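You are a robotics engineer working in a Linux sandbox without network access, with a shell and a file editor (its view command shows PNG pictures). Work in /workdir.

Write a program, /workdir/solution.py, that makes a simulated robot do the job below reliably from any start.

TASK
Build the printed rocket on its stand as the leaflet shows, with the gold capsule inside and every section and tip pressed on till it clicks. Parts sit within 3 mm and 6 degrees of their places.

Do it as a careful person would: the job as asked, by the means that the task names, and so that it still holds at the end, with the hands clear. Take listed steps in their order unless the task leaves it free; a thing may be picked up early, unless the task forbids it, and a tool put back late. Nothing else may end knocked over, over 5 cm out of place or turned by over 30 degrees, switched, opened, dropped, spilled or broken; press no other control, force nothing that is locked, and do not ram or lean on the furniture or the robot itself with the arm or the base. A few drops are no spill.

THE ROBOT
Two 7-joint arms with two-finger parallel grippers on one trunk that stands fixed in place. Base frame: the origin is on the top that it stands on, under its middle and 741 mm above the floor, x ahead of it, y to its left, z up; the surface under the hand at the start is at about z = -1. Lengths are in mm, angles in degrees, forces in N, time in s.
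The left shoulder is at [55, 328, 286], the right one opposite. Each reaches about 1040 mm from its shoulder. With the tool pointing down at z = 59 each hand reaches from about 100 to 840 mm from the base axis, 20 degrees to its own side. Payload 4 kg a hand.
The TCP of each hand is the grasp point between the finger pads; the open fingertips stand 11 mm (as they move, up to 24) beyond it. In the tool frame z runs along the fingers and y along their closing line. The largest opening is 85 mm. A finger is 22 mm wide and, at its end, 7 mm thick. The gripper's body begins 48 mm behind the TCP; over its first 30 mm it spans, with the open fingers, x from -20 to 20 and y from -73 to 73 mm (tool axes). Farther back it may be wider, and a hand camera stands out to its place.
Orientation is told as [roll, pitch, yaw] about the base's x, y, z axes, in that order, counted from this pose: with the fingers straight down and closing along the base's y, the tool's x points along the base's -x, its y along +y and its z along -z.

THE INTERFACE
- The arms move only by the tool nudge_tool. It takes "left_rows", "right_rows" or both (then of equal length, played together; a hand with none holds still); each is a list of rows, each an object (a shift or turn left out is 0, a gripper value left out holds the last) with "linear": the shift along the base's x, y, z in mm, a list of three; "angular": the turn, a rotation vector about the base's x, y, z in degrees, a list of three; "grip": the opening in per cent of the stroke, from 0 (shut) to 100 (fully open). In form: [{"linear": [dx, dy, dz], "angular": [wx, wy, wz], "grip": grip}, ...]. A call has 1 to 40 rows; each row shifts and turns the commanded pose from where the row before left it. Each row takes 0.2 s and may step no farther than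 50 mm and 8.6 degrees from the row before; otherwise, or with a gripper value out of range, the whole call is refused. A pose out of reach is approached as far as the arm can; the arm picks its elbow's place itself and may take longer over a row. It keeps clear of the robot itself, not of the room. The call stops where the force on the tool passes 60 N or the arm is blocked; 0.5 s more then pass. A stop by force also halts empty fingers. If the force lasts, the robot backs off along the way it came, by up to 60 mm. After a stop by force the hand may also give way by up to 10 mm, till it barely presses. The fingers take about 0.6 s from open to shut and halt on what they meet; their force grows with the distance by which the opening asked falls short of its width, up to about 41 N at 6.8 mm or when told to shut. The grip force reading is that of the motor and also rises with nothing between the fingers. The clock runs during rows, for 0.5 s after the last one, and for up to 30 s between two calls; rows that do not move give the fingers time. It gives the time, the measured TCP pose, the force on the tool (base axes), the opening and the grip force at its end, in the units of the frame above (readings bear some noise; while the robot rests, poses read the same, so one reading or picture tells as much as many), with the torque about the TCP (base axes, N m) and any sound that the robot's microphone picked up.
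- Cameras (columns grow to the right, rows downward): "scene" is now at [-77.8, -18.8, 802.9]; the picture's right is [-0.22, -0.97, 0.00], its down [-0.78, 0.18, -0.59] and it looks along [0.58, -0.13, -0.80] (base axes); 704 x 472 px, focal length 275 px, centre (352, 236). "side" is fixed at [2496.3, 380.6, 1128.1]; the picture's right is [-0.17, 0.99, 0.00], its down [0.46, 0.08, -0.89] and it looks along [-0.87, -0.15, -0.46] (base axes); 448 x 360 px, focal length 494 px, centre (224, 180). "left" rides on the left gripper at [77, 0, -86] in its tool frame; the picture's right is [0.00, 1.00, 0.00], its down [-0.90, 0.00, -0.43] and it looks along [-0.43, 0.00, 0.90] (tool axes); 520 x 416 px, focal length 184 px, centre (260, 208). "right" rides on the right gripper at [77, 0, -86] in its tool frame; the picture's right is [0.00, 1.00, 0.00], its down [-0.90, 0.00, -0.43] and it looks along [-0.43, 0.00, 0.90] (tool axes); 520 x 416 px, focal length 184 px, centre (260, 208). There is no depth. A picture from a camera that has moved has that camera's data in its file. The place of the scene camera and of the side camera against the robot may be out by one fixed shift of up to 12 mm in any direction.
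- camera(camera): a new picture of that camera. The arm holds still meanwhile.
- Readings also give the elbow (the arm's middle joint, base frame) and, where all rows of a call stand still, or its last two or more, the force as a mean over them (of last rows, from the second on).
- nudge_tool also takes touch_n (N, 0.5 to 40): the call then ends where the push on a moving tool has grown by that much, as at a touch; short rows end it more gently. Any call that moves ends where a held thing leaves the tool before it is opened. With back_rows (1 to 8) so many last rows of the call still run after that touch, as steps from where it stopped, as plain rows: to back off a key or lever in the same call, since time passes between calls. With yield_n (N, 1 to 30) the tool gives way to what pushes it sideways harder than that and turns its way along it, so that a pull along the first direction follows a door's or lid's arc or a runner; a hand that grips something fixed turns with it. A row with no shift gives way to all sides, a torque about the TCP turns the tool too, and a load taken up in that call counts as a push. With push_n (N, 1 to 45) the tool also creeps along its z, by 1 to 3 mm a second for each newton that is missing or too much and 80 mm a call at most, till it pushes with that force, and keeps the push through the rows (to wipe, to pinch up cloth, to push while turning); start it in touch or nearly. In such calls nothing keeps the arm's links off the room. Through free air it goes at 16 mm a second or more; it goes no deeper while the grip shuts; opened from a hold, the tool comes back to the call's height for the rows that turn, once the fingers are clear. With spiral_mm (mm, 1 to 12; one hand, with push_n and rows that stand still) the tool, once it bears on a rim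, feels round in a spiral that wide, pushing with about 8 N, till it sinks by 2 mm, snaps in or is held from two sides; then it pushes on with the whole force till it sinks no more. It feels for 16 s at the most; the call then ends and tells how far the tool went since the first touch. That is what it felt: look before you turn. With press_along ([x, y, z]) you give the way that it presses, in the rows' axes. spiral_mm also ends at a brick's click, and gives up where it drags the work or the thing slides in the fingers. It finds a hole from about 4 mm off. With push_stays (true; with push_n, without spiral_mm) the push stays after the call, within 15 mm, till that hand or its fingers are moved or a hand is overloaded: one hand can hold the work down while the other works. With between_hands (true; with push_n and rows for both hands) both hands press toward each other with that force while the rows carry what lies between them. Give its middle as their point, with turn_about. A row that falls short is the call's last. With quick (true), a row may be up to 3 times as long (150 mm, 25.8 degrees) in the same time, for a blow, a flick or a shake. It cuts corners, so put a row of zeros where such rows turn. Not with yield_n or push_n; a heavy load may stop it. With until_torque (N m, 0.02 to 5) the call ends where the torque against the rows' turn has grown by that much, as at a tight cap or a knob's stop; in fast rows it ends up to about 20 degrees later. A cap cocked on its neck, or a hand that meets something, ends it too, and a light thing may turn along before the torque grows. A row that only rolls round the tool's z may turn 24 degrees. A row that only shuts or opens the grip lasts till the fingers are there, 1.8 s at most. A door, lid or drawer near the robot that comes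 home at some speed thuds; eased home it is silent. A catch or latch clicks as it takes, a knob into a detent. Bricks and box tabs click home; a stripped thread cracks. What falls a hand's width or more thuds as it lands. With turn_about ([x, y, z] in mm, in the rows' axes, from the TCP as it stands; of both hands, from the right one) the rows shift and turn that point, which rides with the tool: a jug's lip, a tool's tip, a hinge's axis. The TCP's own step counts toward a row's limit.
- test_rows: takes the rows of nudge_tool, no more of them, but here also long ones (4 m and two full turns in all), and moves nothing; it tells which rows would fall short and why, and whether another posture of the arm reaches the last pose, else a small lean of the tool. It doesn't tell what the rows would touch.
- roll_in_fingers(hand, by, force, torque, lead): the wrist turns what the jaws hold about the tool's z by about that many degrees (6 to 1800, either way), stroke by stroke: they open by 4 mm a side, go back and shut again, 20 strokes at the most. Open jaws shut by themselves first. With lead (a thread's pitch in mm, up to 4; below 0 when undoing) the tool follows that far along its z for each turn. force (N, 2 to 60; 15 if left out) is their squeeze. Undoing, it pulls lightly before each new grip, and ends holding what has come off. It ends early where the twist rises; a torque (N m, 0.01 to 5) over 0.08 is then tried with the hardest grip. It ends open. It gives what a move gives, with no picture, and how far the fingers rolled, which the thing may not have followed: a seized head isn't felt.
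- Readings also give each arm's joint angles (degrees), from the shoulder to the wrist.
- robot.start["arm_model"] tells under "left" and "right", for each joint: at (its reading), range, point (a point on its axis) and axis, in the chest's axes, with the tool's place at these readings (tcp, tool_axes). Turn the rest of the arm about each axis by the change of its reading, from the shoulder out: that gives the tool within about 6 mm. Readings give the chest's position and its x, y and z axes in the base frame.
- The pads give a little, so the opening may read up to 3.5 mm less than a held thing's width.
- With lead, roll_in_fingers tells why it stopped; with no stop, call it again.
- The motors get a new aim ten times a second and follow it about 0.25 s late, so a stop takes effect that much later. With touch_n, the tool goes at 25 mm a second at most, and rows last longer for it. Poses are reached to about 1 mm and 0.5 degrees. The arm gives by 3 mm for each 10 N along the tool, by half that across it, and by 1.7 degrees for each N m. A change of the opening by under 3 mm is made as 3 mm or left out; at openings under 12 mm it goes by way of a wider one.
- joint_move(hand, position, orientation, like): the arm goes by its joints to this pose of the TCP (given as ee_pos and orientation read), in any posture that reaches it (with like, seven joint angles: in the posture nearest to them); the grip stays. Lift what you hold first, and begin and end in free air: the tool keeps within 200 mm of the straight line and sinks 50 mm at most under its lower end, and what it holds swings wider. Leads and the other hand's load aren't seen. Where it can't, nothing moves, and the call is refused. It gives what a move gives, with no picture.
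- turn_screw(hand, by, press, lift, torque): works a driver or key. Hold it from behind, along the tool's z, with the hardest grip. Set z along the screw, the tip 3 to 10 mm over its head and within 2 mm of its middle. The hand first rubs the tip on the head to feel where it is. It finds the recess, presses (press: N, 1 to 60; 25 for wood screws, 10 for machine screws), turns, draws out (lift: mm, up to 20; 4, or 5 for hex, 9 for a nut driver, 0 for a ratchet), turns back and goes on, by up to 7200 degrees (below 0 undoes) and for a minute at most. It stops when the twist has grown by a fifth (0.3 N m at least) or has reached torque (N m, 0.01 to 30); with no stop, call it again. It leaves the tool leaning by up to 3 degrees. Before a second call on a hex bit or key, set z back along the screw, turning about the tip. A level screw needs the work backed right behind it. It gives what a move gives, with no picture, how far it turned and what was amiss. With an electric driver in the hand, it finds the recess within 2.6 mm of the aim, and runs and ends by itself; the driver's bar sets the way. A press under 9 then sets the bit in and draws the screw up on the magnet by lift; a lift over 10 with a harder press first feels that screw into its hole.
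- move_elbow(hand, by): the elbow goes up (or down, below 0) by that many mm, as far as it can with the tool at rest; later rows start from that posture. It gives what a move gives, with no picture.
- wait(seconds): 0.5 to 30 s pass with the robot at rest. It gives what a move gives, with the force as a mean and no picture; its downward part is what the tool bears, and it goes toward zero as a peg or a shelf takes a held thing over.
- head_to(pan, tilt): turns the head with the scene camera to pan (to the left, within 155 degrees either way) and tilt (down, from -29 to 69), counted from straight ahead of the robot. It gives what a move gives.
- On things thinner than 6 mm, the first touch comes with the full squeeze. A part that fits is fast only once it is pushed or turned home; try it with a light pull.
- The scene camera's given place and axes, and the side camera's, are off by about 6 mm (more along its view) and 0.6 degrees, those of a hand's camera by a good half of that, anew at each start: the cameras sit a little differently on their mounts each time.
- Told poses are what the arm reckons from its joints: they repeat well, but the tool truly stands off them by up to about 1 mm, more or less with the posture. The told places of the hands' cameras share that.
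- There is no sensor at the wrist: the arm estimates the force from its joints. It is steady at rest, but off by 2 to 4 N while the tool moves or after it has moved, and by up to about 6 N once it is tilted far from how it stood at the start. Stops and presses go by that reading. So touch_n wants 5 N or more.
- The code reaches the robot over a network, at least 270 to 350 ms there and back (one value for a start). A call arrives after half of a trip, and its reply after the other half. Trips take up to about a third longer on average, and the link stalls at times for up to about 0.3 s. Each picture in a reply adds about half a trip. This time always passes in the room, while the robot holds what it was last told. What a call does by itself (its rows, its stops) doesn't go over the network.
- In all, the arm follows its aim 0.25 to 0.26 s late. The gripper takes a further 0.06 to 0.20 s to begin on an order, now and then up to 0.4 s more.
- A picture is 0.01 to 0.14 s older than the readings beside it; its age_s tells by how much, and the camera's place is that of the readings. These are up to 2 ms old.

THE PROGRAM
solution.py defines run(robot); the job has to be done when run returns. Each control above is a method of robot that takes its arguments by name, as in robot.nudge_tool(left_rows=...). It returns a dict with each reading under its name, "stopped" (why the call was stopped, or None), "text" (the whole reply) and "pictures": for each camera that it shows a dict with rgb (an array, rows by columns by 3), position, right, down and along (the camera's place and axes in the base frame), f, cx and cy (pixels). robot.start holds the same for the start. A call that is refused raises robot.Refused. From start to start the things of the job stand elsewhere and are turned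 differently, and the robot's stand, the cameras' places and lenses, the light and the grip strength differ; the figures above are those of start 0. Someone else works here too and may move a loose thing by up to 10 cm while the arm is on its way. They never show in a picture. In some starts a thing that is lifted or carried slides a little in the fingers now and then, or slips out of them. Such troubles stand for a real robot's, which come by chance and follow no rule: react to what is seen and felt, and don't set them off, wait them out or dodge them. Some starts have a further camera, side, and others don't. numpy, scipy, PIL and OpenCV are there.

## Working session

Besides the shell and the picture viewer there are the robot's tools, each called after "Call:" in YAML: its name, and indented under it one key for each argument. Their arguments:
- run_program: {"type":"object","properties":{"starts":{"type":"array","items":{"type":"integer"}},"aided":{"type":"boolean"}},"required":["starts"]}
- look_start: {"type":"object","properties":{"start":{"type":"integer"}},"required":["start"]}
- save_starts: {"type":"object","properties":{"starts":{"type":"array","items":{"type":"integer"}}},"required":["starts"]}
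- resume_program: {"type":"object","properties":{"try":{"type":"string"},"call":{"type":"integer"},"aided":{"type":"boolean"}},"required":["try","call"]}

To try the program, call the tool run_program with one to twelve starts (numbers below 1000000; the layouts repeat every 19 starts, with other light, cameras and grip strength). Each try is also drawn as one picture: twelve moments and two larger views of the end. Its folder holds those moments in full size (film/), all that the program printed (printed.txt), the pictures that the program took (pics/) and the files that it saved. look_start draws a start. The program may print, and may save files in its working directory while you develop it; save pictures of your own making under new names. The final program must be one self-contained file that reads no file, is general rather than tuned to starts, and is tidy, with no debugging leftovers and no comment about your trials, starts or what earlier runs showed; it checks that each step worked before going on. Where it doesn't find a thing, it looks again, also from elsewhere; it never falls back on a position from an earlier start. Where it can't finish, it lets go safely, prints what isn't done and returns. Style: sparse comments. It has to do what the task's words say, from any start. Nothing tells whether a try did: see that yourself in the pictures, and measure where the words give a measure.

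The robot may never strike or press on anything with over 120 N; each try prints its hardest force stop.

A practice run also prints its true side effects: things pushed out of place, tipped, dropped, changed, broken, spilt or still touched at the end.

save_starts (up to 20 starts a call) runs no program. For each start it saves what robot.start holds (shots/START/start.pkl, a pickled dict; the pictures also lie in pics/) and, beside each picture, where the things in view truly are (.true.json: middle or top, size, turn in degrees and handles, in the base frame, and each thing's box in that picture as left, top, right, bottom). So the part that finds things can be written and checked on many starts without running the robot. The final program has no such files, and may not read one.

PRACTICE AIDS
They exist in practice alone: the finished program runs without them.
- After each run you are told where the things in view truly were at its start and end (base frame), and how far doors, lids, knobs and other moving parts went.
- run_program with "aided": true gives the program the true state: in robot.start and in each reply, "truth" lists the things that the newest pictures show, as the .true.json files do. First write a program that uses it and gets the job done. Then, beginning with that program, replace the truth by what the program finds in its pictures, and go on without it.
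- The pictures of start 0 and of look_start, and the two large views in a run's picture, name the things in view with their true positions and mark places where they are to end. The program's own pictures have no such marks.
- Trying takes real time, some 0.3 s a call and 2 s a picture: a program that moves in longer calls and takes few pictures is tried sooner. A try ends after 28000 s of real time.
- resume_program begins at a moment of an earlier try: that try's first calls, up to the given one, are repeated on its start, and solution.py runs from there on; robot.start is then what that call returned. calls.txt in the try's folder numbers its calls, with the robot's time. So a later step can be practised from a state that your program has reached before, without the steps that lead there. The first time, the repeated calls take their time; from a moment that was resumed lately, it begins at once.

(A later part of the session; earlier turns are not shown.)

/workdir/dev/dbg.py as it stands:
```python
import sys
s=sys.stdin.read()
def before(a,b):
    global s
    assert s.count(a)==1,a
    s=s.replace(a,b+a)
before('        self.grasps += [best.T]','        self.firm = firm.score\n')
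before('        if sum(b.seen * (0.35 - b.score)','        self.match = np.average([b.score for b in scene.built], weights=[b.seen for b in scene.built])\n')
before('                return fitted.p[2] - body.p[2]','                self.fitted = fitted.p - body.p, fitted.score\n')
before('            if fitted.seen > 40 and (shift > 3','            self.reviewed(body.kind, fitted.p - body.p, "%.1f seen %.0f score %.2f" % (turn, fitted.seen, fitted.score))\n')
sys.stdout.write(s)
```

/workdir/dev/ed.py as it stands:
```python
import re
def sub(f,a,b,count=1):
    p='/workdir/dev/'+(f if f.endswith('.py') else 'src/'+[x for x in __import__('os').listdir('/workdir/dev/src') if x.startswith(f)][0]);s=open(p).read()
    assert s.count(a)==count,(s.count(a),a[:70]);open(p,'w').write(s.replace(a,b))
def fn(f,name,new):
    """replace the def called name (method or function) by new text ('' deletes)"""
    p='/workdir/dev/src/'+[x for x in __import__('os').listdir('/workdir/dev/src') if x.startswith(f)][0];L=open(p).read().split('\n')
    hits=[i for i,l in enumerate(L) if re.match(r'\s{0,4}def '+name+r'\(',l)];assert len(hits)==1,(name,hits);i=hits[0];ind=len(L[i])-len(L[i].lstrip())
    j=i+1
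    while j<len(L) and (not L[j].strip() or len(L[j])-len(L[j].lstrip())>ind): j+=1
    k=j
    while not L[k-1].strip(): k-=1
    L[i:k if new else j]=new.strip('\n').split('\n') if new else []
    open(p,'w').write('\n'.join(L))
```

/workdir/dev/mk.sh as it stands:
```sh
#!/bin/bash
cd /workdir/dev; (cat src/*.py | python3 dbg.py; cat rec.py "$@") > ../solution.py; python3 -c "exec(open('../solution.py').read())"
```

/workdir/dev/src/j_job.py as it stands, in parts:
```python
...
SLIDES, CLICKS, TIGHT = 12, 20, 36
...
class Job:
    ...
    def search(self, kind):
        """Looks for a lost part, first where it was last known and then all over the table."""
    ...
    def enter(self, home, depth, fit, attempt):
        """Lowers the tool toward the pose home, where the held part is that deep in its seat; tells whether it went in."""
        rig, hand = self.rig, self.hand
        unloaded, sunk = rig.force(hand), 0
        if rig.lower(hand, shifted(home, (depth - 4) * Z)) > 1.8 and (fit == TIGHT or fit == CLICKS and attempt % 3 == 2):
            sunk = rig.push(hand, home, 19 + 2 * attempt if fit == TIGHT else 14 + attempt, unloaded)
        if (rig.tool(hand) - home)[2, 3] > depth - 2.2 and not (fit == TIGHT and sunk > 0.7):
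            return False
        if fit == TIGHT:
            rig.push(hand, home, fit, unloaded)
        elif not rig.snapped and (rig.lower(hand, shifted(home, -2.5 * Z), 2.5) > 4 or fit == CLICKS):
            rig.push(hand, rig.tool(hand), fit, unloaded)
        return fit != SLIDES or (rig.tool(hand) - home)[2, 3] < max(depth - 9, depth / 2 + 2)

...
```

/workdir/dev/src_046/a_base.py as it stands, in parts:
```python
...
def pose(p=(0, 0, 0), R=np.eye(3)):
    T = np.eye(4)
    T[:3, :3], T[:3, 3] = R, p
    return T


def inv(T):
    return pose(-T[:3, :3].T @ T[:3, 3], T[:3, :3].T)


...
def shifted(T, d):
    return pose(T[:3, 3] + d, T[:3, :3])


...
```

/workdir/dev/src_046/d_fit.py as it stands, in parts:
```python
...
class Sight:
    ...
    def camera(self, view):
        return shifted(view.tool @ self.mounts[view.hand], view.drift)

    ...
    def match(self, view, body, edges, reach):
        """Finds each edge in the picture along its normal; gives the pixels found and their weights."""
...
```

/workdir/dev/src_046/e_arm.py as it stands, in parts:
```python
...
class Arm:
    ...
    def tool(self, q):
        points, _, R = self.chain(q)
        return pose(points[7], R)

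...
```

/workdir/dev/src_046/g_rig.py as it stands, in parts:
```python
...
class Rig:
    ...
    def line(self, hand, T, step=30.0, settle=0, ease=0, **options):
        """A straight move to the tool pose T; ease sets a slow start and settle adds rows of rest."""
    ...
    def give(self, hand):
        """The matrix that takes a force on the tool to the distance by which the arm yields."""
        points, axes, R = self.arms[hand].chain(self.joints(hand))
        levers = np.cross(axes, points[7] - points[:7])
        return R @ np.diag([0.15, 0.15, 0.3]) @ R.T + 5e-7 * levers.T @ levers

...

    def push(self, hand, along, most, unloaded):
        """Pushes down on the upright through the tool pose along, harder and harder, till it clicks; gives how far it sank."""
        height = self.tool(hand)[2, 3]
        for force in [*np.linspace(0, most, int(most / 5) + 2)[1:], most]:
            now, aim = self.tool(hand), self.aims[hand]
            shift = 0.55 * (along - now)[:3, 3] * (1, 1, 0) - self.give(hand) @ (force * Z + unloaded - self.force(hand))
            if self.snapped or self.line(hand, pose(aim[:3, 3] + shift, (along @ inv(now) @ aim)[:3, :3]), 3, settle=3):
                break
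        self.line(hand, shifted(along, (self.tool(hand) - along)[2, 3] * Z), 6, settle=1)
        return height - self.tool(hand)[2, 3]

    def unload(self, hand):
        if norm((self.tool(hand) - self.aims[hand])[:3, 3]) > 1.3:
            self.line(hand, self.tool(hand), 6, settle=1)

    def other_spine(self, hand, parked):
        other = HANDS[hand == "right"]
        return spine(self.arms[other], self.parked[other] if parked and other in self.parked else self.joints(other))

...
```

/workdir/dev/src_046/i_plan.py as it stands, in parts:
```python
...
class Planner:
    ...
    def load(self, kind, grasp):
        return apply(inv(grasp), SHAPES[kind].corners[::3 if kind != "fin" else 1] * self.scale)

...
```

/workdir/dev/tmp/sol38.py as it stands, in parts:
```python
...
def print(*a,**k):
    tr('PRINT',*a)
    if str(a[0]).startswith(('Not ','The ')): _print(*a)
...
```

```bash
cd /workdir && cat > dev/seat.py <<'EOF'
import sys,pickle,numpy as np,glob,re
for d in sorted(sum((glob.glob('/workdir/runs/'+a) for a in sys.argv[1:]),[])):
    last={};hist={}
    try: f=open(d+'/log.pkl','rb')
    except FileNotFoundError: continue
    while True:
        try: e=pickle.load(f)
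        except Exception: break
        if isinstance(e[2],str) or not e[2].get('truth'): continue
        t=e[2]['truth'];t=t['things'] if isinstance(t,dict) else t
        bo=[x for x in t if x['name']=='booster'];ti=[x for x in t if x['name']=='booster tip']
        for x in t: last[x['name']]=x
        for x in ti:
            for y in bo:
                z=x['foot_top_z'][0]-y['foot_top_z'][1]
                if np.hypot(*(np.array(x['centre'])-y['centre'])[:2])<5 and -12<z<-2:
                    key=min(hist,key=lambda k:np.hypot(k[0]-y['centre'][0],k[1]-y['centre'][1]),default=None)
                    if key is None or np.hypot(key[0]-y['centre'][0],key[1]-y['centre'][1])>15: key=tuple(y['centre'][:2])
                    v=(x['centre'][2]-y['centre'][2],z,y['foot_top_z'][0])
                    h=hist.setdefault(key,[])
                    if not h or h[-1][1]!=v: h.append((e[3],v))
    sn=re.findall(r'HEARD snap \[.*, (\S+)\]',open(d+'/trace.txt').read())
    print(d.split('/')[-1],'scale',re.findall(r'scale (\S+)',open(d+'/trace.txt').read())[-1:],'snaps',' '.join(sn))
    for k,h in hist.items(): print('    ',h[:6])
print(last.get('booster tip'))
EOF
python3 dev/seat.py '045_*'
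```

```text
045_start54 scale ['0.991'] snaps 29.5 20.0 14.2 18.3 18.8 24.8 32.0
     [(285, (46.0, -3.0, 12.0)), (286, (45.0, -3.0, 12.0)), (287, (45.0, -4.0, 12.0)), (288, (45.0, -3.0, 12.0)), (289, (44.0, -3.0, 12.0)), (290, (45.0, -3.0, 12.0))]
     [(341, (46.0, -3.0, 12.0)), (342, (44.0, -4.0, 12.0)), (343, (41.0, -8.0, 12.0)), (344, (41.0, -7.0, 12.0))]
045_start59 scale ['0.970'] snaps 19.7 16.0 26.9 36.7 24.5 26.3 33.3
     [(265, (45.0, -3.0, 13.0)), (266, (44.0, -4.0, 13.0)), (267, (43.0, -4.0, 13.0)), (273, (40.0, -7.0, 13.0))]
     [(316, (44.0, -4.0, 13.0)), (323, (43.0, -4.0, 13.0)), (324, (43.0, -5.0, 13.0)), (325, (40.0, -7.0, 13.0))]
045_start60 scale ['0.978'] snaps 18.0 17.7 13.3 26.8 25.8 30.7 31.1
     [(235, (45.0, -3.0, 13.0)), (236, (43.0, -4.0, 13.0)), (243, (43.0, -5.0, 13.0)), (244, (40.0, -6.0, 13.0)), (245, (40.0, -7.0, 13.0)), (469, (40.0, -6.0, 13.0))]
     [(267, (44.0, -4.0, 13.0)), (268, (43.0, -4.0, 13.0)), (269, (43.0, -5.0, 13.0)), (275, (40.0, -7.0, 13.0)), (403, (40.0, -6.0, 13.0)), (404, (40.0, -7.0, 13.0))]
045_start61 scale ['1.051'] snaps 16.3 21.1 21.4 20.6 17.0 29.5 19.7
     [(242, (47.0, -4.0, 23.0)), (243, (46.0, -4.0, 23.0)), (250, (43.0, -7.0, 22.0)), (251, (43.0, -7.0, 23.0))]
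     [(277, (48.0, -3.0, 23.0)), (278, (47.0, -4.0, 23.0)), (279, (46.0, -4.0, 23.0)), (285, (46.0, -5.0, 23.0)), (286, (43.0, -7.0, 22.0)), (287, (43.0, -7.0, 23.0))]
045_start62 scale ['1.065'] snaps 26.2 14.6 26.4 32.8 19.4 24.9 17.9
     [(394, (49.0, -3.0, 16.0)), (395, (48.0, -3.0, 16.0)), (396, (48.0, -4.0, 16.0)), (397, (46.0, -5.0, 16.0)), (398, (44.0, -7.0, 16.0)), (400, (44.0, -8.0, 16.0))]
     [(442, (49.0, -3.0, 16.0)), (444, (48.0, -3.0, 16.0)), (445, (47.0, -5.0, 16.0)), (452, (47.0, -4.0, 16.0)), (453, (46.0, -5.0, 16.0)), (454, (43.0, -8.0, 16.0))]
045_start63 scale ['1.003'] snaps 22.0 17.5 24.0 16.7 17.6 37.7 32.2
     [(244, (46.0, -3.0, 19.0)), (245, (45.0, -4.0, 19.0)), (252, (44.0, -4.0, 19.0)), (253, (41.0, -7.0, 19.0))]
     [(308, (46.0, -3.0, 19.0)), (310, (45.0, -4.0, 19.0)), (317, (44.0, -5.0, 19.0)), (318, (41.0, -8.0, 19.0)), (319, (41.0, -7.0, 19.0))]
045_start64 scale ['0.940'] snaps 22.0 14.0 20.0 31.5 26.9 26.6 26.7
     [(264, (42.0, -4.0, 16.0)), (265, (41.0, -4.0, 16.0)), (270, (39.0, -6.0, 16.0))]
     [(295, (42.0, -3.0, 16.0)), (297, (42.0, -4.0, 16.0)), (303, (38.0, -6.0, 16.0)), (304, (39.0, -6.0, 16.0)), (305, (38.0, -6.0, 16.0))]
045_start65 scale ['1.002'] snaps 12.6 24.9 25.0 30.8 32.0 26.8 20.4
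     [(219, (46.0, -3.0, 19.0)), (220, (45.0, -4.0, 19.0)), (227, (44.0, -5.0, 19.0)), (228, (41.0, -7.0, 19.0))]
     [(253, (46.0, -3.0, 19.0)), (254, (45.0, -4.0, 19.0)), (261, (44.0, -5.0, 19.0)), (262, (41.0, -7.0, 19.0))]
045_start66 scale ['0.983'] snaps 33.4 12.1 23.4 25.9 28.2 24.4 31.1
     [(269, (44.0, -3.0, 16.0)), (270, (43.0, -4.0, 16.0)), (271, (40.0, -7.0, 16.0))]
     [(318, (45.0, -3.0, 16.0)), (324, (43.0, -4.0, 16.0)), (326, (40.0, -7.0, 16.0))]
045_start67 scale ['1.059'] snaps 12.1 28.4 12.8 32.2 34.2 27.7 25.3
     [(246, (49.0, -3.0, 23.0)), (247, (48.0, -3.0, 23.0)), (248, (47.0, -4.0, 23.0)), (255, (47.0, -5.0, 23.0)), (256, (44.0, -8.0, 23.0))]
     [(304, (49.0, -3.0, 23.0)), (305, (48.0, -3.0, 23.0)), (306, (47.0, -5.0, 23.0)), (307, (44.0, -7.0, 23.0))]
{'name': 'booster tip', 'centre': [469.0, -259.0, 103.0], 'size': [23.0, 23.0, 29.0], 'yaw': -62.0, 'tilt': 0, 'foot_top_z': [89.0, 117.0]}
```

```bash
cd /workdir && cp solution.py dev/final_046.py && python3 - <<'EOF'
import itertools
L=[l.split() for l in open('runs/047_start216/calls.txt')]
out=[]
for k,g in itertools.groupby(L,key=lambda l:l[3]):
    g=list(g)
    if k=='nudge_tool' and len(g)>=5: out.append(f'{g[0][0]}-{g[-1][0]}')
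print(out,len(L))
EOF
ls runs/047_start216/pics | grep png | tr '\n' ' ' | cut -c1-3000; sed -n 225,300p runs/047_start216/calls.txt | tr '\n' ';'
```

```text
['46-51', '67-73', '88-93', '109-114', '130-135', '150-162', '167-179', '192-198', '227-232', '252-269', '285-297', '325-337', '350-362', '367-379', '392-404', '409-420', '435-441', '455-460', '492-504', '510-521'] 533
000_left.png 000_right.png 000_scene.png 000_side.png 008_right.png 013_right.png 015_right.png 018_right.png 020_right.png 025_right.png 027_right.png 031_right.png 035_right.png 042_right.png 046_right.png 049_right.png 052_right.png 056_right.png 058_right.png 067_right.png 071_right.png 074_right.png 077_right.png 081_right.png 083_right.png 092_right.png 096_right.png 098_right.png 101_right.png 105_right.png 107_right.png 115_right.png 119_right.png 121_right.png 124_right.png 129_right.png 131_right.png 139_right.png 142_right.png 144_right.png 148_right.png 153_right.png 155_right.png 162_right.png 166_right.png 168_right.png 171_right.png 174_right.png 177_right.png 192_right.png 195_right.png 211_right.png 214_right.png 217_right.png 220_right.png 222_right.png 231_right.png 238_left.png 241_left.png 246_left.png 249_left.png 251_left.png 254_left.png 258_left.png 261_left.png 268_left.png 276_right.png 278_right.png 281_right.png 286_right.png 288_right.png 310_right.png 312_right.png 315_right.png 321_right.png 323_right.png 340_right.png 343_right.png 348_right.png 351_right.png 355_right.png 357_right.png 360_right.png 363_right.png 365_right.png 381_right.png 383_right.png 386_right.png 389_right.png 391_right.png 406_right.png 409_right.png 424_right.png 427_right.png 430_right.png 433_right.png 435_right.png 449_right.png 452_right.png 468_right.png 470_right.png 473_right.png 477_right.png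 479_right.png 488_right.png 492_right.png 494_right.png 497_right.png 500_right.png 510_right.png 512_right.png 516_right.png 520_right.png 524_right.png 527_right.png 529_right.png 533_right.png 537_right.png 539_right.png 553_right.png 557_right.png 572_right.png 575_right.png 578_right.png 
225 489.6 s nudge_tool;226 489.9 s camera;227 492.1 s nudge_tool;228 494.0 s nudge_tool;229 496.2 s nudge_tool;230 497.8 s nudge_tool;231 499.0 s nudge_tool;232 500.6 s nudge_tool;233 501.0 s camera;234 506.1 s joint_move;235 510.3 s joint_move;236 511.6 s nudge_tool;237 516.6 s joint_move;238 521.5 s joint_move;239 526.6 s joint_move;240 527.0 s camera;241 528.8 s nudge_tool;242 529.2 s camera;243 531.7 s nudge_tool;244 533.2 s nudge_tool;245 533.6 s camera;246 536.3 s nudge_tool;247 540.2 s joint_move;248 544.5 s joint_move;249 544.8 s camera;250 546.6 s nudge_tool;251 547.0 s camera;252 549.1 s nudge_tool;253 551.2 s nudge_tool;254 552.9 s nudge_tool;255 554.5 s nudge_tool;256 556.2 s nudge_tool;257 557.8 s nudge_tool;258 559.5 s nudge_tool;259 560.9 s nudge_tool;260 562.5 s nudge_tool;261 564.2 s nudge_tool;262 565.8 s nudge_tool;263 567.5 s nudge_tool;264 569.2 s nudge_tool;265 570.8 s nudge_tool;266 572.2 s nudge_tool;267 573.5 s nudge_tool;268 575.5 s nudge_tool;269 576.6 s nudge_tool;270 580.9 s joint_move;271 584.2 s joint_move;272 584.6 s camera;273 586.4 s nudge_tool;274 586.8 s camera;275 589.4 s nudge_tool;276 590.8 s nudge_tool;277 591.1 s camera;278 593.8 s nudge_tool;279 596.8 s joint_move;280 600.5 s joint_move;281 604.9 s joint_move;282 605.3 s camera;283 607.0 s nudge_tool;284 607.4 s camera;285 609.6 s nudge_tool;286 611.9 s nudge_tool;287 613.4 s nudge_tool;288 615.2 s nudge_tool;289 616.9 s nudge_tool;290 618.5 s nudge_tool;291 620.4 s nudge_tool;292 622.1 s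 nudge_tool;293 623.5 s nudge_tool;294 624.8 s nudge_tool;295 626.0 s nudge_tool;296 627.7 s nudge_tool;297 629.8 s nudge_tool;298 633.3 s joint_move;299 637.7 s joint_move;300 638.1 s camera;
```

```bash
cd /workdir && cat > solution.py <<'EOF'
def run(robot):
    s = robot.start
    print(s.get("heard"), s.get("right_ee_pos"), s.get("right_contact_force"), s.get("right_opening"), s.get("stopped"))
    seen = []
    for cam in ("right", "scene"):
        t = robot.camera(camera=cam)["truth"]
        t = t["things"] if isinstance(t, dict) else t
        for x in t:
            if "booster" in x["name"] and x["centre"] not in seen:
                seen.append(x["centre"])
                print(x["name"], x["centre"], x["foot_top_z"], x["tilt"])
EOF
```

```text
(no output)
```

Call:
resume_program:
  try: "047_start216"
  call: 297
  aided: true

```text
start 216: the program ran to its end; ended at 631 s after 2 calls; force stops 0; side effects: none; picture: runs/048_start216/film.png
truly, at the start (base frame, mm): rocket stand middle [420.0, 75.0, 14.0], turned 174.0 degrees; tail section middle [93.0, -39.0, 23.0], turned 146.0 degrees; fin middle [262.0, -54.0, 20.0], turned -15.0 degrees; fin middle [273.0, -16.0, 20.0], turned -15.0 degrees; fin middle [283.0, 23.0, 20.0], turned -15.0 degrees; fin middle [293.0, 62.0, 20.0], turned -15.0 degrees; capsule middle [510.0, -40.0, 7.0], turned 90.0 degrees; booster middle [660.0, 200.0, 28.0], turned 98.0 degrees; booster middle [738.0, 104.0, 28.0], turned -25.0 degrees; collar middle [527.0, -99.0, 6.0], turned -54.0 degrees; tank section middle [629.0, -18.0, 16.0], turned 112.0 degrees; band middle [649.0, 98.0, 6.0], turned -67.0 degrees; cabin section middle [588.0, -172.0, 12.0], turned 144.0 degrees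; nose cone middle [809.0, -30.0, 15.0], turned 61.0 degrees; booster tip middle [447.0, -66.0, 5.0], turned -45.0 degrees; booster tip middle [484.0, -176.0, 5.0], turned -56.0 degrees
truly, at the end (base frame, mm): rocket stand middle [420.0, 75.0, 14.0], turned 174.0 degrees; tail section middle [420.0, 75.0, 44.0], turned 84.0 degrees; fin middle [386.0, 79.0, 42.0], turned 174.0 degrees; fin middle [417.0, 41.0, 42.0], turned -96.0 degrees; fin middle [423.0, 110.0, 42.0], turned 84.0 degrees; fin middle [455.0, 72.0, 42.0], turned -6.0 degrees; capsule middle [510.0, -40.0, 7.0], turned 90.0 degrees; booster middle [392.0, 52.0, 49.0], turned 107.0 degrees; booster middle [448.0, 99.0, 49.0], turned -152.0 degrees; collar middle [420.0, 75.0, 74.0], turned -45.0 degrees; tank section middle [629.0, -18.0, 16.0], turned 112.0 degrees; band middle [649.0, 98.0, 6.0], turned -67.0 degrees; cabin section middle [588.0, -172.0, 12.0], turned 144.0 degrees; nose cone middle [809.0, -30.0, 15.0], turned 61.0 degrees; booster tip middle [392.0, 52.0, 87.0], turned 175.0 degrees; booster tip middle [448.0, 99.0, 89.0], turned -128.0 degrees
None [433.3, 87.1, 136.7] [-0.3, -2.3, -2.1] 53.2 None
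booster [392.0, 52.0, 49.0] [16.0, 81.0] 0
booster [448.0, 99.0, 49.0] [16.0, 81.0] 0
booster tip [392.0, 52.0, 87.0] [75.0, 100.0] 0
booster tip [448.0, 99.0, 89.0] [76.0, 102.0] 1
```

Call:
resume_program:
  try: "047_start216"
  call: 294
  aided: true

```text
start 216: the program ran to its end; ended at 626 s after 2 calls; force stops 0; side effects: rk tip1 is still touched; picture: runs/049_start216/film.png
truly, at the start (base frame, mm): rocket stand middle [420.0, 75.0, 14.0], turned 174.0 degrees; tail section middle [93.0, -39.0, 23.0], turned 146.0 degrees; fin middle [262.0, -54.0, 20.0], turned -15.0 degrees; fin middle [273.0, -16.0, 20.0], turned -15.0 degrees; fin middle [283.0, 23.0, 20.0], turned -15.0 degrees; fin middle [293.0, 62.0, 20.0], turned -15.0 degrees; capsule middle [510.0, -40.0, 7.0], turned 90.0 degrees; booster middle [660.0, 200.0, 28.0], turned 98.0 degrees; booster middle [738.0, 104.0, 28.0], turned -25.0 degrees; collar middle [527.0, -99.0, 6.0], turned -54.0 degrees; tank section middle [629.0, -18.0, 16.0], turned 112.0 degrees; band middle [649.0, 98.0, 6.0], turned -67.0 degrees; cabin section middle [588.0, -172.0, 12.0], turned 144.0 degrees; nose cone middle [809.0, -30.0, 15.0], turned 61.0 degrees; booster tip middle [447.0, -66.0, 5.0], turned -45.0 degrees; booster tip middle [484.0, -176.0, 5.0], turned -56.0 degrees
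truly, at the end (base frame, mm): rocket stand middle [420.0, 75.0, 14.0], turned 174.0 degrees; tail section middle [420.0, 75.0, 44.0], turned 84.0 degrees; fin middle [386.0, 79.0, 42.0], turned 174.0 degrees; fin middle [417.0, 41.0, 42.0], turned -96.0 degrees; fin middle [423.0, 110.0, 42.0], turned 84.0 degrees; fin middle [455.0, 72.0, 42.0], turned -6.0 degrees; capsule middle [510.0, -40.0, 7.0], turned 90.0 degrees; booster middle [392.0, 52.0, 49.0], turned 107.0 degrees; booster middle [447.0, 99.0, 50.0], turned -152.0 degrees; collar middle [420.0, 75.0, 74.0], turned -45.0 degrees; tank section middle [629.0, -18.0, 16.0], turned 112.0 degrees; band middle [649.0, 98.0, 6.0], turned -67.0 degrees; cabin section middle [588.0, -172.0, 12.0], turned 144.0 degrees; nose cone middle [809.0, -30.0, 15.0], turned 61.0 degrees; booster tip middle [392.0, 52.0, 87.0], turned 175.0 degrees; booster tip middle [447.0, 99.0, 90.0], turned -128.0 degrees
None [433.2, 87.5, 94.9] [1.9, -4.5, -1.8] 20.3 None
booster [392.0, 52.0, 49.0] [16.0, 81.0] 0
booster [447.0, 99.0, 50.0] [17.0, 83.0] 1
booster tip [392.0, 52.0, 87.0] [75.0, 100.0] 0
booster tip [447.0, 99.0, 90.0] [77.0, 103.0] 0
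```

Call:
resume_program:
  try: "047_start216"
  call: 292
  aided: true

```text
start 216: the program ran to its end; ended at 623 s after 2 calls; force stops 0; side effects: rk tip1 is still touched; picture: runs/050_start216/film.png
truly, at the start (base frame, mm): rocket stand middle [420.0, 75.0, 14.0], turned 174.0 degrees; tail section middle [93.0, -39.0, 23.0], turned 146.0 degrees; fin middle [262.0, -54.0, 20.0], turned -15.0 degrees; fin middle [273.0, -16.0, 20.0], turned -15.0 degrees; fin middle [283.0, 23.0, 20.0], turned -15.0 degrees; fin middle [293.0, 62.0, 20.0], turned -15.0 degrees; capsule middle [510.0, -40.0, 7.0], turned 90.0 degrees; booster middle [660.0, 200.0, 28.0], turned 98.0 degrees; booster middle [738.0, 104.0, 28.0], turned -25.0 degrees; collar middle [527.0, -99.0, 6.0], turned -54.0 degrees; tank section middle [629.0, -18.0, 16.0], turned 112.0 degrees; band middle [649.0, 98.0, 6.0], turned -67.0 degrees; cabin section middle [588.0, -172.0, 12.0], turned 144.0 degrees; nose cone middle [809.0, -30.0, 15.0], turned 61.0 degrees; booster tip middle [447.0, -66.0, 5.0], turned -45.0 degrees; booster tip middle [484.0, -176.0, 5.0], turned -56.0 degrees
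truly, at the end (base frame, mm): rocket stand middle [420.0, 75.0, 14.0], turned 174.0 degrees; tail section middle [420.0, 75.0, 44.0], turned 84.0 degrees; fin middle [386.0, 79.0, 42.0], turned 174.0 degrees; fin middle [417.0, 41.0, 42.0], turned -96.0 degrees; fin middle [424.0, 110.0, 42.0], turned 84.0 degrees; fin middle [455.0, 72.0, 42.0], turned -6.0 degrees; capsule middle [510.0, -40.0, 7.0], turned 90.0 degrees; booster middle [392.0, 52.0, 49.0], turned 107.0 degrees; booster middle [448.0, 99.0, 49.0], turned -152.0 degrees; collar middle [420.0, 75.0, 74.0], turned -45.0 degrees; tank section middle [629.0, -18.0, 16.0], turned 112.0 degrees; band middle [649.0, 98.0, 6.0], turned -67.0 degrees; cabin section middle [588.0, -172.0, 12.0], turned 144.0 degrees; nose cone middle [809.0, -30.0, 15.0], turned 61.0 degrees; booster tip middle [392.0, 52.0, 87.0], turned 175.0 degrees; booster tip middle [448.0, 98.0, 90.0], turned -128.0 degrees
None [433.8, 87.1, 94.8] [0.7, -3.7, 15.2] 20.3 None
booster [392.0, 52.0, 49.0] [16.0, 81.0] 0
booster [448.0, 99.0, 49.0] [16.0, 81.0] 0
booster tip [392.0, 52.0, 87.0] [75.0, 100.0] 0
booster tip [448.0, 98.0, 90.0] [77.0, 103.0] 1
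```

Call:
resume_program:
  try: "047_start216"
  call: 293
  aided: true

```text
start 216: the program ran to its end; ended at 625 s after 2 calls; force stops 0; side effects: rk tip1 is still touched; picture: runs/051_start216/film.png
truly, at the start (base frame, mm): rocket stand middle [420.0, 75.0, 14.0], turned 174.0 degrees; tail section middle [93.0, -39.0, 23.0], turned 146.0 degrees; fin middle [262.0, -54.0, 20.0], turned -15.0 degrees; fin middle [273.0, -16.0, 20.0], turned -15.0 degrees; fin middle [283.0, 23.0, 20.0], turned -15.0 degrees; fin middle [293.0, 62.0, 20.0], turned -15.0 degrees; capsule middle [510.0, -40.0, 7.0], turned 90.0 degrees; booster middle [660.0, 200.0, 28.0], turned 98.0 degrees; booster middle [738.0, 104.0, 28.0], turned -25.0 degrees; collar middle [527.0, -99.0, 6.0], turned -54.0 degrees; tank section middle [629.0, -18.0, 16.0], turned 112.0 degrees; band middle [649.0, 98.0, 6.0], turned -67.0 degrees; cabin section middle [588.0, -172.0, 12.0], turned 144.0 degrees; nose cone middle [809.0, -30.0, 15.0], turned 61.0 degrees; booster tip middle [447.0, -66.0, 5.0], turned -45.0 degrees; booster tip middle [484.0, -176.0, 5.0], turned -56.0 degrees
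truly, at the end (base frame, mm): rocket stand middle [420.0, 75.0, 14.0], turned 174.0 degrees; tail section middle [420.0, 75.0, 44.0], turned 84.0 degrees; fin middle [386.0, 79.0, 42.0], turned 174.0 degrees; fin middle [417.0, 41.0, 42.0], turned -96.0 degrees; fin middle [423.0, 110.0, 42.0], turned 84.0 degrees; fin middle [455.0, 72.0, 42.0], turned -6.0 degrees; capsule middle [510.0, -40.0, 7.0], turned 90.0 degrees; booster middle [392.0, 52.0, 49.0], turned 107.0 degrees; booster middle [447.0, 99.0, 50.0], turned -152.0 degrees; collar middle [420.0, 75.0, 74.0], turned -45.0 degrees; tank section middle [629.0, -18.0, 16.0], turned 112.0 degrees; band middle [649.0, 98.0, 6.0], turned -67.0 degrees; cabin section middle [588.0, -172.0, 12.0], turned 144.0 degrees; nose cone middle [809.0, -30.0, 15.0], turned 61.0 degrees; booster tip middle [392.0, 52.0, 87.0], turned 175.0 degrees; booster tip middle [447.0, 99.0, 90.0], turned -128.0 degrees
snap [433.1, 87.2, 94.4] [1.9, -4.5, -2.0] 20.3 None
booster [392.0, 52.0, 49.0] [16.0, 81.0] 0
booster [447.0, 99.0, 50.0] [17.0, 82.0] 1
booster tip [392.0, 52.0, 87.0] [75.0, 100.0] 0
booster tip [447.0, 98.0, 89.0] [77.0, 102.0] 0
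booster tip [447.0, 99.0, 90.0] [77.0, 102.0] 0
```

Call:
resume_program:
  try: "047_start216"
  call: 291
  aided: true

```text
start 216: the program ran to its end; ended at 622 s after 2 calls; force stops 0; side effects: rk tip1 is still touched; picture: runs/052_start216/film.png
truly, at the start (base frame, mm): rocket stand middle [420.0, 75.0, 14.0], turned 174.0 degrees; tail section middle [93.0, -39.0, 23.0], turned 146.0 degrees; fin middle [262.0, -54.0, 20.0], turned -15.0 degrees; fin middle [273.0, -16.0, 20.0], turned -15.0 degrees; fin middle [283.0, 23.0, 20.0], turned -15.0 degrees; fin middle [293.0, 62.0, 20.0], turned -15.0 degrees; capsule middle [510.0, -40.0, 7.0], turned 90.0 degrees; booster middle [660.0, 200.0, 28.0], turned 98.0 degrees; booster middle [738.0, 104.0, 28.0], turned -25.0 degrees; collar middle [527.0, -99.0, 6.0], turned -54.0 degrees; tank section middle [629.0, -18.0, 16.0], turned 112.0 degrees; band middle [649.0, 98.0, 6.0], turned -67.0 degrees; cabin section middle [588.0, -172.0, 12.0], turned 144.0 degrees; nose cone middle [809.0, -30.0, 15.0], turned 61.0 degrees; booster tip middle [447.0, -66.0, 5.0], turned -45.0 degrees; booster tip middle [484.0, -176.0, 5.0], turned -56.0 degrees
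truly, at the end (base frame, mm): rocket stand middle [420.0, 75.0, 14.0], turned 174.0 degrees; tail section middle [420.0, 75.0, 44.0], turned 84.0 degrees; fin middle [386.0, 79.0, 42.0], turned 174.0 degrees; fin middle [417.0, 41.0, 42.0], turned -96.0 degrees; fin middle [424.0, 110.0, 42.0], turned 84.0 degrees; fin middle [455.0, 72.0, 42.0], turned -6.0 degrees; capsule middle [510.0, -40.0, 7.0], turned 90.0 degrees; booster middle [392.0, 52.0, 49.0], turned 107.0 degrees; booster middle [448.0, 99.0, 49.0], turned -152.0 degrees; collar middle [420.0, 75.0, 74.0], turned -45.0 degrees; tank section middle [629.0, -18.0, 16.0], turned 112.0 degrees; band middle [649.0, 98.0, 6.0], turned -67.0 degrees; cabin section middle [588.0, -172.0, 12.0], turned 144.0 degrees; nose cone middle [809.0, -30.0, 15.0], turned 61.0 degrees; booster tip middle [392.0, 52.0, 87.0], turned 175.0 degrees; booster tip middle [448.0, 99.0, 90.0], turned -128.0 degrees
None [433.9, 87.1, 95.3] [-0.5, -3.6, 12.9] 20.3 None
booster [392.0, 52.0, 49.0] [16.0, 81.0] 0
booster [448.0, 99.0, 49.0] [16.0, 81.0] 0
booster tip [392.0, 52.0, 87.0] [75.0, 100.0] 0
booster tip [448.0, 99.0, 90.0] [78.0, 103.0] 0
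```

```bash
cd /workdir && cat runs/0[34]*/trace.txt | grep -o "HEARD [a-z ,']*" | sort | uniq -c
```

```text
    500 HEARD snap 
     12 HEARD thud 
      1 HEARD thud, thud 
```

```bash
cd /workdir && cp dev/final_046.py solution.py && python3 - <<'EOF'
import glob,re,collections
rows=[]
for f in sorted(glob.glob('runs/0[34]*/trace.txt')):
    kind=None
    for l in open(f):
        m=re.search(r'add =+ (\w+)',l)
        if m: kind=m.group(1)
        m=re.match(r'\[(\d+)\] HEARD snap \[.*, (\S+)\]',l)
        if m: rows.append((float(m.group(2)),kind,f.split('/')[1],int(m.group(1))))
print(collections.Counter(r[1] for r in rows))
for r in sorted(rows)[:30]: print(r)
EOF
cd dev && python3 - <<'EOF'
from ed import *
fn('g','push','''
    def push(self, hand, along, most, unloaded):
        """Pushes down along the upright through a tool pose till it clicks and bears on its stop; gives how far it sank."""
        def bear(force):
            now, aim = self.tool(hand), self.aims[hand]
            shift = 0.55 * (along - now)[:3, 3] * (1, 1, 0) - self.give(hand) @ (force * Z + unloaded - self.force(hand))
            return self.line(hand, pose(aim[:3, 3] + shift, (along @ inv(now) @ aim)[:3, :3]), 3, settle=3)

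        height = self.tool(hand)[2, 3]
        for force in [*np.linspace(0, most, int(most / 5) + 2)[1:], most]:
            if self.snapped or bear(force):
                break
        for _ in range(4 * self.snapped):
            if (self.force(hand) - unloaded)[2] > 13 or bear(18):
                break
        self.line(hand, shifted(along, (self.tool(hand) - along)[2, 3] * Z), 6, settle=1)
        return height - self.tool(hand)[2, 3]
''')
sub('j','''        if fit == TIGHT:
            rig.push(hand, home, fit, unloaded)
''','''        if fit == TIGHT and not rig.snapped:
            rig.push(hand, home, fit, unloaded)
''')
EOF
diff -r src src_046; ./mk.sh tr.py && echo built
```

```text
Counter({'tip': 146, 'collar': 75, 'tank': 71, 'band': 71, 'cabin': 71, 'nose': 66})
(-1.5, 'tip', '038_start28', 393)
(5.7, 'tip', '041_start48', 332)
(7.6, 'tip', '041_start45', 234)
(7.8, 'tip', '043_start1000', 258)
(8.1, 'collar', '041_start45', 153)
(8.3, 'tip', '034_start14', 282)
(8.4, 'tip', '033_start12', 352)
(8.5, 'tip', '034_start15', 296)
(9.3, 'collar', '041_start46', 165)
(9.7, 'tip', '037_start20', 440)
(10.1, 'tip', '040_start40', 290)
(10.3, 'tip', '041_start41', 246)
(10.4, 'tip', '037_start25', 554)
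(10.6, 'tip', '044_start58', 284)
(10.7, 'collar', '044_start50', 200)
(10.7, 'tip', '043_start1009', 308)
(10.9, 'tip', '039_start31', 583)
(11.0, 'tip', '036_start38', 585)
(11.1, 'collar', '038_start28', 230)
(11.1, 'tip', '043_start1004', 323)
(11.3, 'tip', '037_start42', 392)
(11.5, 'tip', '039_start28', 307)
(11.6, 'tip', '044_start51', 240)
(11.7, 'tip', '044_start57', 253)
(11.8, 'tip', '040_start40', 240)
(11.9, 'tip', '043_start1016', 287)
(12.0, 'collar', '033_start10', 175)
(12.1, 'collar', '045_start67', 175)
(12.1, 'tip', '045_start66', 271)
(12.2, 'collar', '043_start1004', 230)
diff -r src/g_rig.py src_046/g_rig.py
171,176c171
<         """Pushes down along the upright through a tool pose till it clicks and bears on its stop; gives how far it sank."""
<         def bear(force):
<             now, aim = self.tool(hand), self.aims[hand]
<             shift = 0.55 * (along - now)[:3, 3] * (1, 1, 0) - self.give(hand) @ (force * Z + unloaded - self.force(hand))
<             return self.line(hand, pose(aim[:3, 3] + shift, (along @ inv(now) @ aim)[:3, :3]), 3, settle=3)
< 
---
>         """Pushes down on the upright through the tool pose along, harder and harder, till it clicks; gives how far it sank."""
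179,182c174,176
<             if self.snapped or bear(force):
<                 break
<         for _ in range(4 * self.snapped):
<             if (self.force(hand) - unloaded)[2] > 13 or bear(18):
---
>             now, aim = self.tool(hand), self.aims[hand]
>             shift = 0.55 * (along - now)[:3, 3] * (1, 1, 0) - self.give(hand) @ (force * Z + unloaded - self.force(hand))
>             if self.snapped or self.line(hand, pose(aim[:3, 3] + shift, (along @ inv(now) @ aim)[:3, :3]), 3, settle=3):
diff -r src/j_job.py src_046/j_job.py
510c510
<         if fit == TIGHT and not rig.snapped:
---
>         if fit == TIGHT:
built
```

```bash
cd /workdir && cp dev/src_046/j_job.py dev/src/j_job.py && dev/mk.sh tr.py && python3 dev/seat.py 038_start28 041_start48 041_start45 043_start1000 | cut -c1-260
```

```text
038_start28 scale ['0.984'] snaps 11.1 -1.5
     [(388, (45.0, -3.0, 16.0)), (390, (44.0, -4.0, 16.0)), (391, (43.0, -5.0, 16.0)), (393, (42.0, -7.0, 16.0)), (394, (41.0, -6.0, 16.0))]
041_start45 scale ['0.940'] snaps 8.1 7.6 16.8 17.7 29.1 32.6 33.0
     [(233, (42.0, -3.0, 16.0)), (234, (39.0, -6.0, 16.0))]
     [(262, (42.0, -3.0, 16.0)), (263, (42.0, -3.0, 17.0)), (264, (42.0, -4.0, 16.0)), (267, (42.0, -3.0, 16.0)), (269, (38.0, -6.0, 16.0))]
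041_start48 scale ['1.059'] snaps 25.9 23.8 5.7 20.6 30.0 25.7 17.0
     [(268, (49.0, -3.0, 23.0)), (270, (48.0, -4.0, 23.0)), (271, (47.0, -4.0, 23.0)), (277, (47.0, -5.0, 23.0)), (278, (46.0, -5.0, 23.0)), (279, (44.0, -8.0, 23.0))]
     [(329, (49.0, -3.0, 23.0)), (331, (48.0, -4.0, 23.0)), (332, (44.0, -7.0, 23.0))]
043_start1000 scale ['1.033'] snaps 22.4 7.8 21.4 30.8 22.9 32.7 22.5
     [(254, (47.0, -3.0, 20.0)), (257, (46.0, -3.0, 20.0)), (258, (42.0, -7.0, 20.0)), (259, (42.0, -8.0, 20.0)), (261, (42.0, -7.0, 20.0)), (323, (42.0, -8.0, 20.0))]
     [(319, (48.0, -3.0, 20.0)), (323, (47.0, -4.0, 20.0)), (325, (46.0, -4.0, 20.0)), (326, (46.0, -5.0, 20.0)), (329, (46.0, -4.0, 20.0)), (330, (46.0, -5.0, 20.0))]
{'name': 'booster tip', 'centre': [408.0, -136.0, 98.0], 'size': [23.0, 23.0, 28.0], 'yaw': -69.0, 'tilt': 1, 'foot_top_z': [84.0, 113.0]}
```

Call:
run_program:
  starts: [216,28,48,45]
  aided: true

```text
start 216: the program ran to its end; ended at 1559 s after 744 calls; force stops 0; side effects: none; picture: runs/053_start216/film.png
truly, at the start (base frame, mm): rocket stand middle [420.0, 75.0, 14.0], turned 174.0 degrees; tail section middle [93.0, -39.0, 23.0], turned 146.0 degrees; fin middle [262.0, -54.0, 20.0], turned -15.0 degrees; fin middle [273.0, -16.0, 20.0], turned -15.0 degrees; fin middle [283.0, 23.0, 20.0], turned -15.0 degrees; fin middle [293.0, 62.0, 20.0], turned -15.0 degrees; capsule middle [510.0, -40.0, 7.0], turned 90.0 degrees; booster middle [660.0, 200.0, 28.0], turned 98.0 degrees; booster middle [738.0, 104.0, 28.0], turned -25.0 degrees; collar middle [527.0, -99.0, 6.0], turned -54.0 degrees; tank section middle [629.0, -18.0, 16.0], turned 112.0 degrees; band middle [649.0, 98.0, 6.0], turned -67.0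 degrees; cabin section middle [588.0, -172.0, 12.0], turned 144.0 degrees; nose cone middle [809.0, -30.0, 15.0], turned 61.0 degrees; booster tip middle [447.0, -66.0, 5.0], turned -45.0 degrees; booster tip middle [484.0, -176.0, 5.0], turned -56.0 degrees
truly, at the end (base frame, mm): rocket stand middle [420.0, 75.0, 14.0], turned 174.0 degrees; tail section middle [420.0, 75.0, 44.0], turned 85.0 degrees; fin middle [386.0, 78.0, 42.0], turned 175.0 degrees; fin middle [423.0, 110.0, 42.0], turned 86.0 degrees; fin middle [455.0, 73.0, 42.0], turned -5.0 degrees; fin middle [418.0, 41.0, 42.0], turned -95.0 degrees; capsule middle [420.0, 75.0, 158.0], turned 115.0 degrees; booster middle [392.0, 52.0, 49.0], turned 79.0 degrees; booster middle [448.0, 99.0, 49.0], turned -150.0 degrees; collar middle [420.0, 75.0, 74.0], turned -14.0 degrees; tank section middle [420.0, 75.0, 97.0], turned 93.0 degrees; band middle [420.0, 75.0, 120.0], turned -41.0 degrees; cabin section middle [420.0, 75.0, 139.0], turned -161.0 degrees; nose cone middle [420.0, 75.0, 174.0], turned -151.0 degrees; booster tip middle [392.0, 52.0, 88.0], turned 172.0 degrees; booster tip middle [448.0, 99.0, 87.0], turned -128.0 degrees
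The rocket is built.

start 28: the program ran to its end; ended at 959 s after 510 calls; force stops 0; side effects: none; picture: runs/053_start28/film.png
truly, at the start (base frame, mm): rocket stand middle [457.0, -4.0, 13.0], turned -83.0 degrees; tail section middle [283.0, -237.0, 23.0], turned -12.0 degrees; fin middle [352.0, -57.0, 20.0], turned 31.0 degrees; fin middle [334.0, -27.0, 20.0], turned 31.0 degrees; fin middle [315.0, 4.0, 20.0], turned 31.0 degrees; fin middle [297.0, 35.0, 20.0], turned 31.0 degrees; capsule middle [654.0, 33.0, 6.0], turned 79.0 degrees; booster middle [453.0, 151.0, 28.0], turned 1.0 degrees; booster middle [842.0, 19.0, 28.0], turned -177.0 degrees; collar middle [394.0, 128.0, 5.0], turned -157.0 degrees; tank section middle [589.0, 62.0, 16.0], turned 142.0 degrees; band middle [667.0, -95.0, 5.0], turned -111.0 degrees; cabin section middle [780.0, 67.0, 11.0], turned -165.0 degrees; nose cone middle [745.0, -6.0, 14.0], turned -68.0 degrees; booster tip middle [518.0, 131.0, 4.0], turned 27.0 degrees; booster tip middle [314.0, -122.0, 4.0], turned 167.0 degrees
truly, at the end (base frame, mm): rocket stand middle [458.0, -4.0, 13.0], turned -83.0 degrees; tail section middle [458.0, -4.0, 44.0], turned -83.0 degrees; fin middle [494.0, 1.0, 43.0], turned 7.0 degrees; fin middle [454.0, 32.0, 43.0], turned 97.0 degrees; fin middle [422.0, -8.0, 43.0], turned -173.0 degrees; fin middle [463.0, -39.0, 43.0], turned -83.0 degrees; booster middle [428.0, 20.0, 50.0], turned -37.0 degrees; booster middle [488.0, -27.0, 50.0], turned -66.0 degrees; collar middle [458.0, -4.0, 76.0], turned -165.0 degrees; tank section middle [458.0, -4.0, 100.0], turned 179.0 degrees; band middle [458.0, -4.0, 124.0], turned -60.0 degrees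; cabin section middle [458.0, -4.0, 143.0], turned -174.0 degrees; nose cone middle [458.0, -4.0, 180.0], turned 67.0 degrees; booster tip middle [428.0, 20.0, 90.0], turned 151.0 degrees; leaflet middle [483.0, 315.0, 134.0], turned 14.0 degrees
The rocket is built.

start 48: the program ran to its end; ended at 1079 s after 530 calls; force stops 0; side effects: none; picture: runs/053_start48/film.png
truly, at the start (base frame, mm): rocket stand middle [457.0, -220.0, 20.0], turned -120.0 degrees; tail section middle [571.0, 29.0, 30.0], turned 23.0 degrees; fin middle [115.0, -174.0, 27.0], turned -23.0 degrees; fin middle [129.0, -141.0, 27.0], turned -23.0 degrees; fin middle [143.0, -108.0, 27.0], turned -23.0 degrees; fin middle [157.0, -76.0, 27.0], turned -23.0 degrees; capsule middle [531.0, -29.0, 12.0], turned -120.0 degrees; booster middle [747.0, 58.0, 36.0], turned -111.0 degrees; booster middle [396.0, -40.0, 36.0], turned -9.0 degrees; collar middle [312.0, -271.0, 11.0], turned -4.0 degrees; tank section middle [459.0, 30.0, 23.0], turned -113.0 degrees; band middle [335.0, -38.0, 11.0], turned -152.0 degrees; cabin section middle [833.0, -80.0, 17.0], turned 54.0 degrees; nose cone middle [687.0, -30.0, 21.0], turned 165.0 degrees; booster tip middle [290.0, -200.0, 9.0], turned 178.0 degrees; booster tip middle [207.0, 80.0, 9.0], turned 151.0 degrees
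truly, at the end (base frame, mm): rocket stand middle [457.0, -220.0, 20.0], turned -120.0 degrees; tail section middle [457.0, -220.0, 53.0], turned -30.0 degrees; fin middle [438.0, -254.0, 52.0], turned -120.0 degrees; fin middle [477.0, -187.0, 52.0], turned 60.0 degrees; fin middle [424.0, -201.0, 52.0], turned 150.0 degrees; fin middle [491.0, -240.0, 52.0], turned -30.0 degrees; booster middle [468.0, -259.0, 59.0], turned -141.0 degrees; booster middle [446.0, -180.0, 59.0], turned 67.0 degrees; collar middle [457.0, -220.0, 87.0], turned 11.0 degrees; tank section middle [457.0, -220.0, 113.0], turned -157.0 degrees; band middle [457.0, -220.0, 139.0], turned -152.0 degrees; cabin section middle [457.0, -220.0, 160.0], turned 8.0 degrees; nose cone middle [457.0, -220.0, 200.0], turned 30.0 degrees; booster tip middle [446.0, -180.0, 103.0], turned 63.0 degrees; booster tip middle [468.0, -259.0, 103.0], turned -80.0 degrees; leaflet middle [440.0, 233.0, 135.0], turned -1.0 degrees
The rocket is built.

start 45: the program ran to its end; ended at 1092 s after 517 calls; force stops 0; side effects: none; picture: runs/053_start45/film.png
truly, at the start (base frame, mm): rocket stand middle [420.0, 75.0, 14.0], turned 174.0 degrees; tail section middle [93.0, -39.0, 23.0], turned 146.0 degrees; fin middle [262.0, -54.0, 20.0], turned -15.0 degrees; fin middle [273.0, -16.0, 20.0], turned -15.0 degrees; fin middle [283.0, 23.0, 20.0], turned -15.0 degrees; fin middle [293.0, 62.0, 20.0], turned -15.0 degrees; capsule middle [510.0, -40.0, 7.0], turned 90.0 degrees; booster middle [660.0, 200.0, 28.0], turned 98.0 degrees; booster middle [738.0, 104.0, 28.0], turned -25.0 degrees; collar middle [527.0, -99.0, 6.0], turned -54.0 degrees; tank section middle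 [629.0, -18.0, 16.0], turned 112.0 degrees; band middle [649.0, 98.0, 6.0], turned -67.0 degrees; cabin section middle [588.0, -172.0, 12.0], turned 144.0 degrees; nose cone middle [809.0, -30.0, 15.0], turned 61.0 degrees; booster tip middle [447.0, -66.0, 5.0], turned -45.0 degrees; booster tip middle [484.0, -176.0, 5.0], turned -56.0 degrees
truly, at the end (base frame, mm): rocket stand middle [420.0, 76.0, 14.0], turned 174.0 degrees; tail section middle [421.0, 76.0, 44.0], turned 85.0 degrees; fin middle [386.0, 79.0, 42.0], turned 175.0 degrees; fin middle [424.0, 110.0, 42.0], turned 85.0 degrees; fin middle [417.0, 41.0, 42.0], turned -95.0 degrees; fin middle [455.0, 72.0, 42.0], turned -5.0 degrees; capsule middle [420.0, 76.0, 158.0], turned 84.0 degrees; booster middle [392.0, 53.0, 49.0], turned 108.0 degrees; booster middle [448.0, 98.0, 49.0], turned -166.0 degrees; collar middle [421.0, 76.0, 74.0], turned -16.0 degrees; tank section middle [421.0, 76.0, 97.0], turned 104.0 degrees; band middle [421.0, 76.0, 120.0], turned -44.0 degrees; cabin section middle [421.0, 76.0, 139.0], turned 153.0 degrees; nose cone middle [421.0, 76.0, 174.0], turned 79.0 degrees; booster tip middle [392.0, 53.0, 87.0], turned 175.0 degrees; booster tip middle [448.0, 98.0, 87.0], turned -129.0 degrees
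The rocket is built.
```

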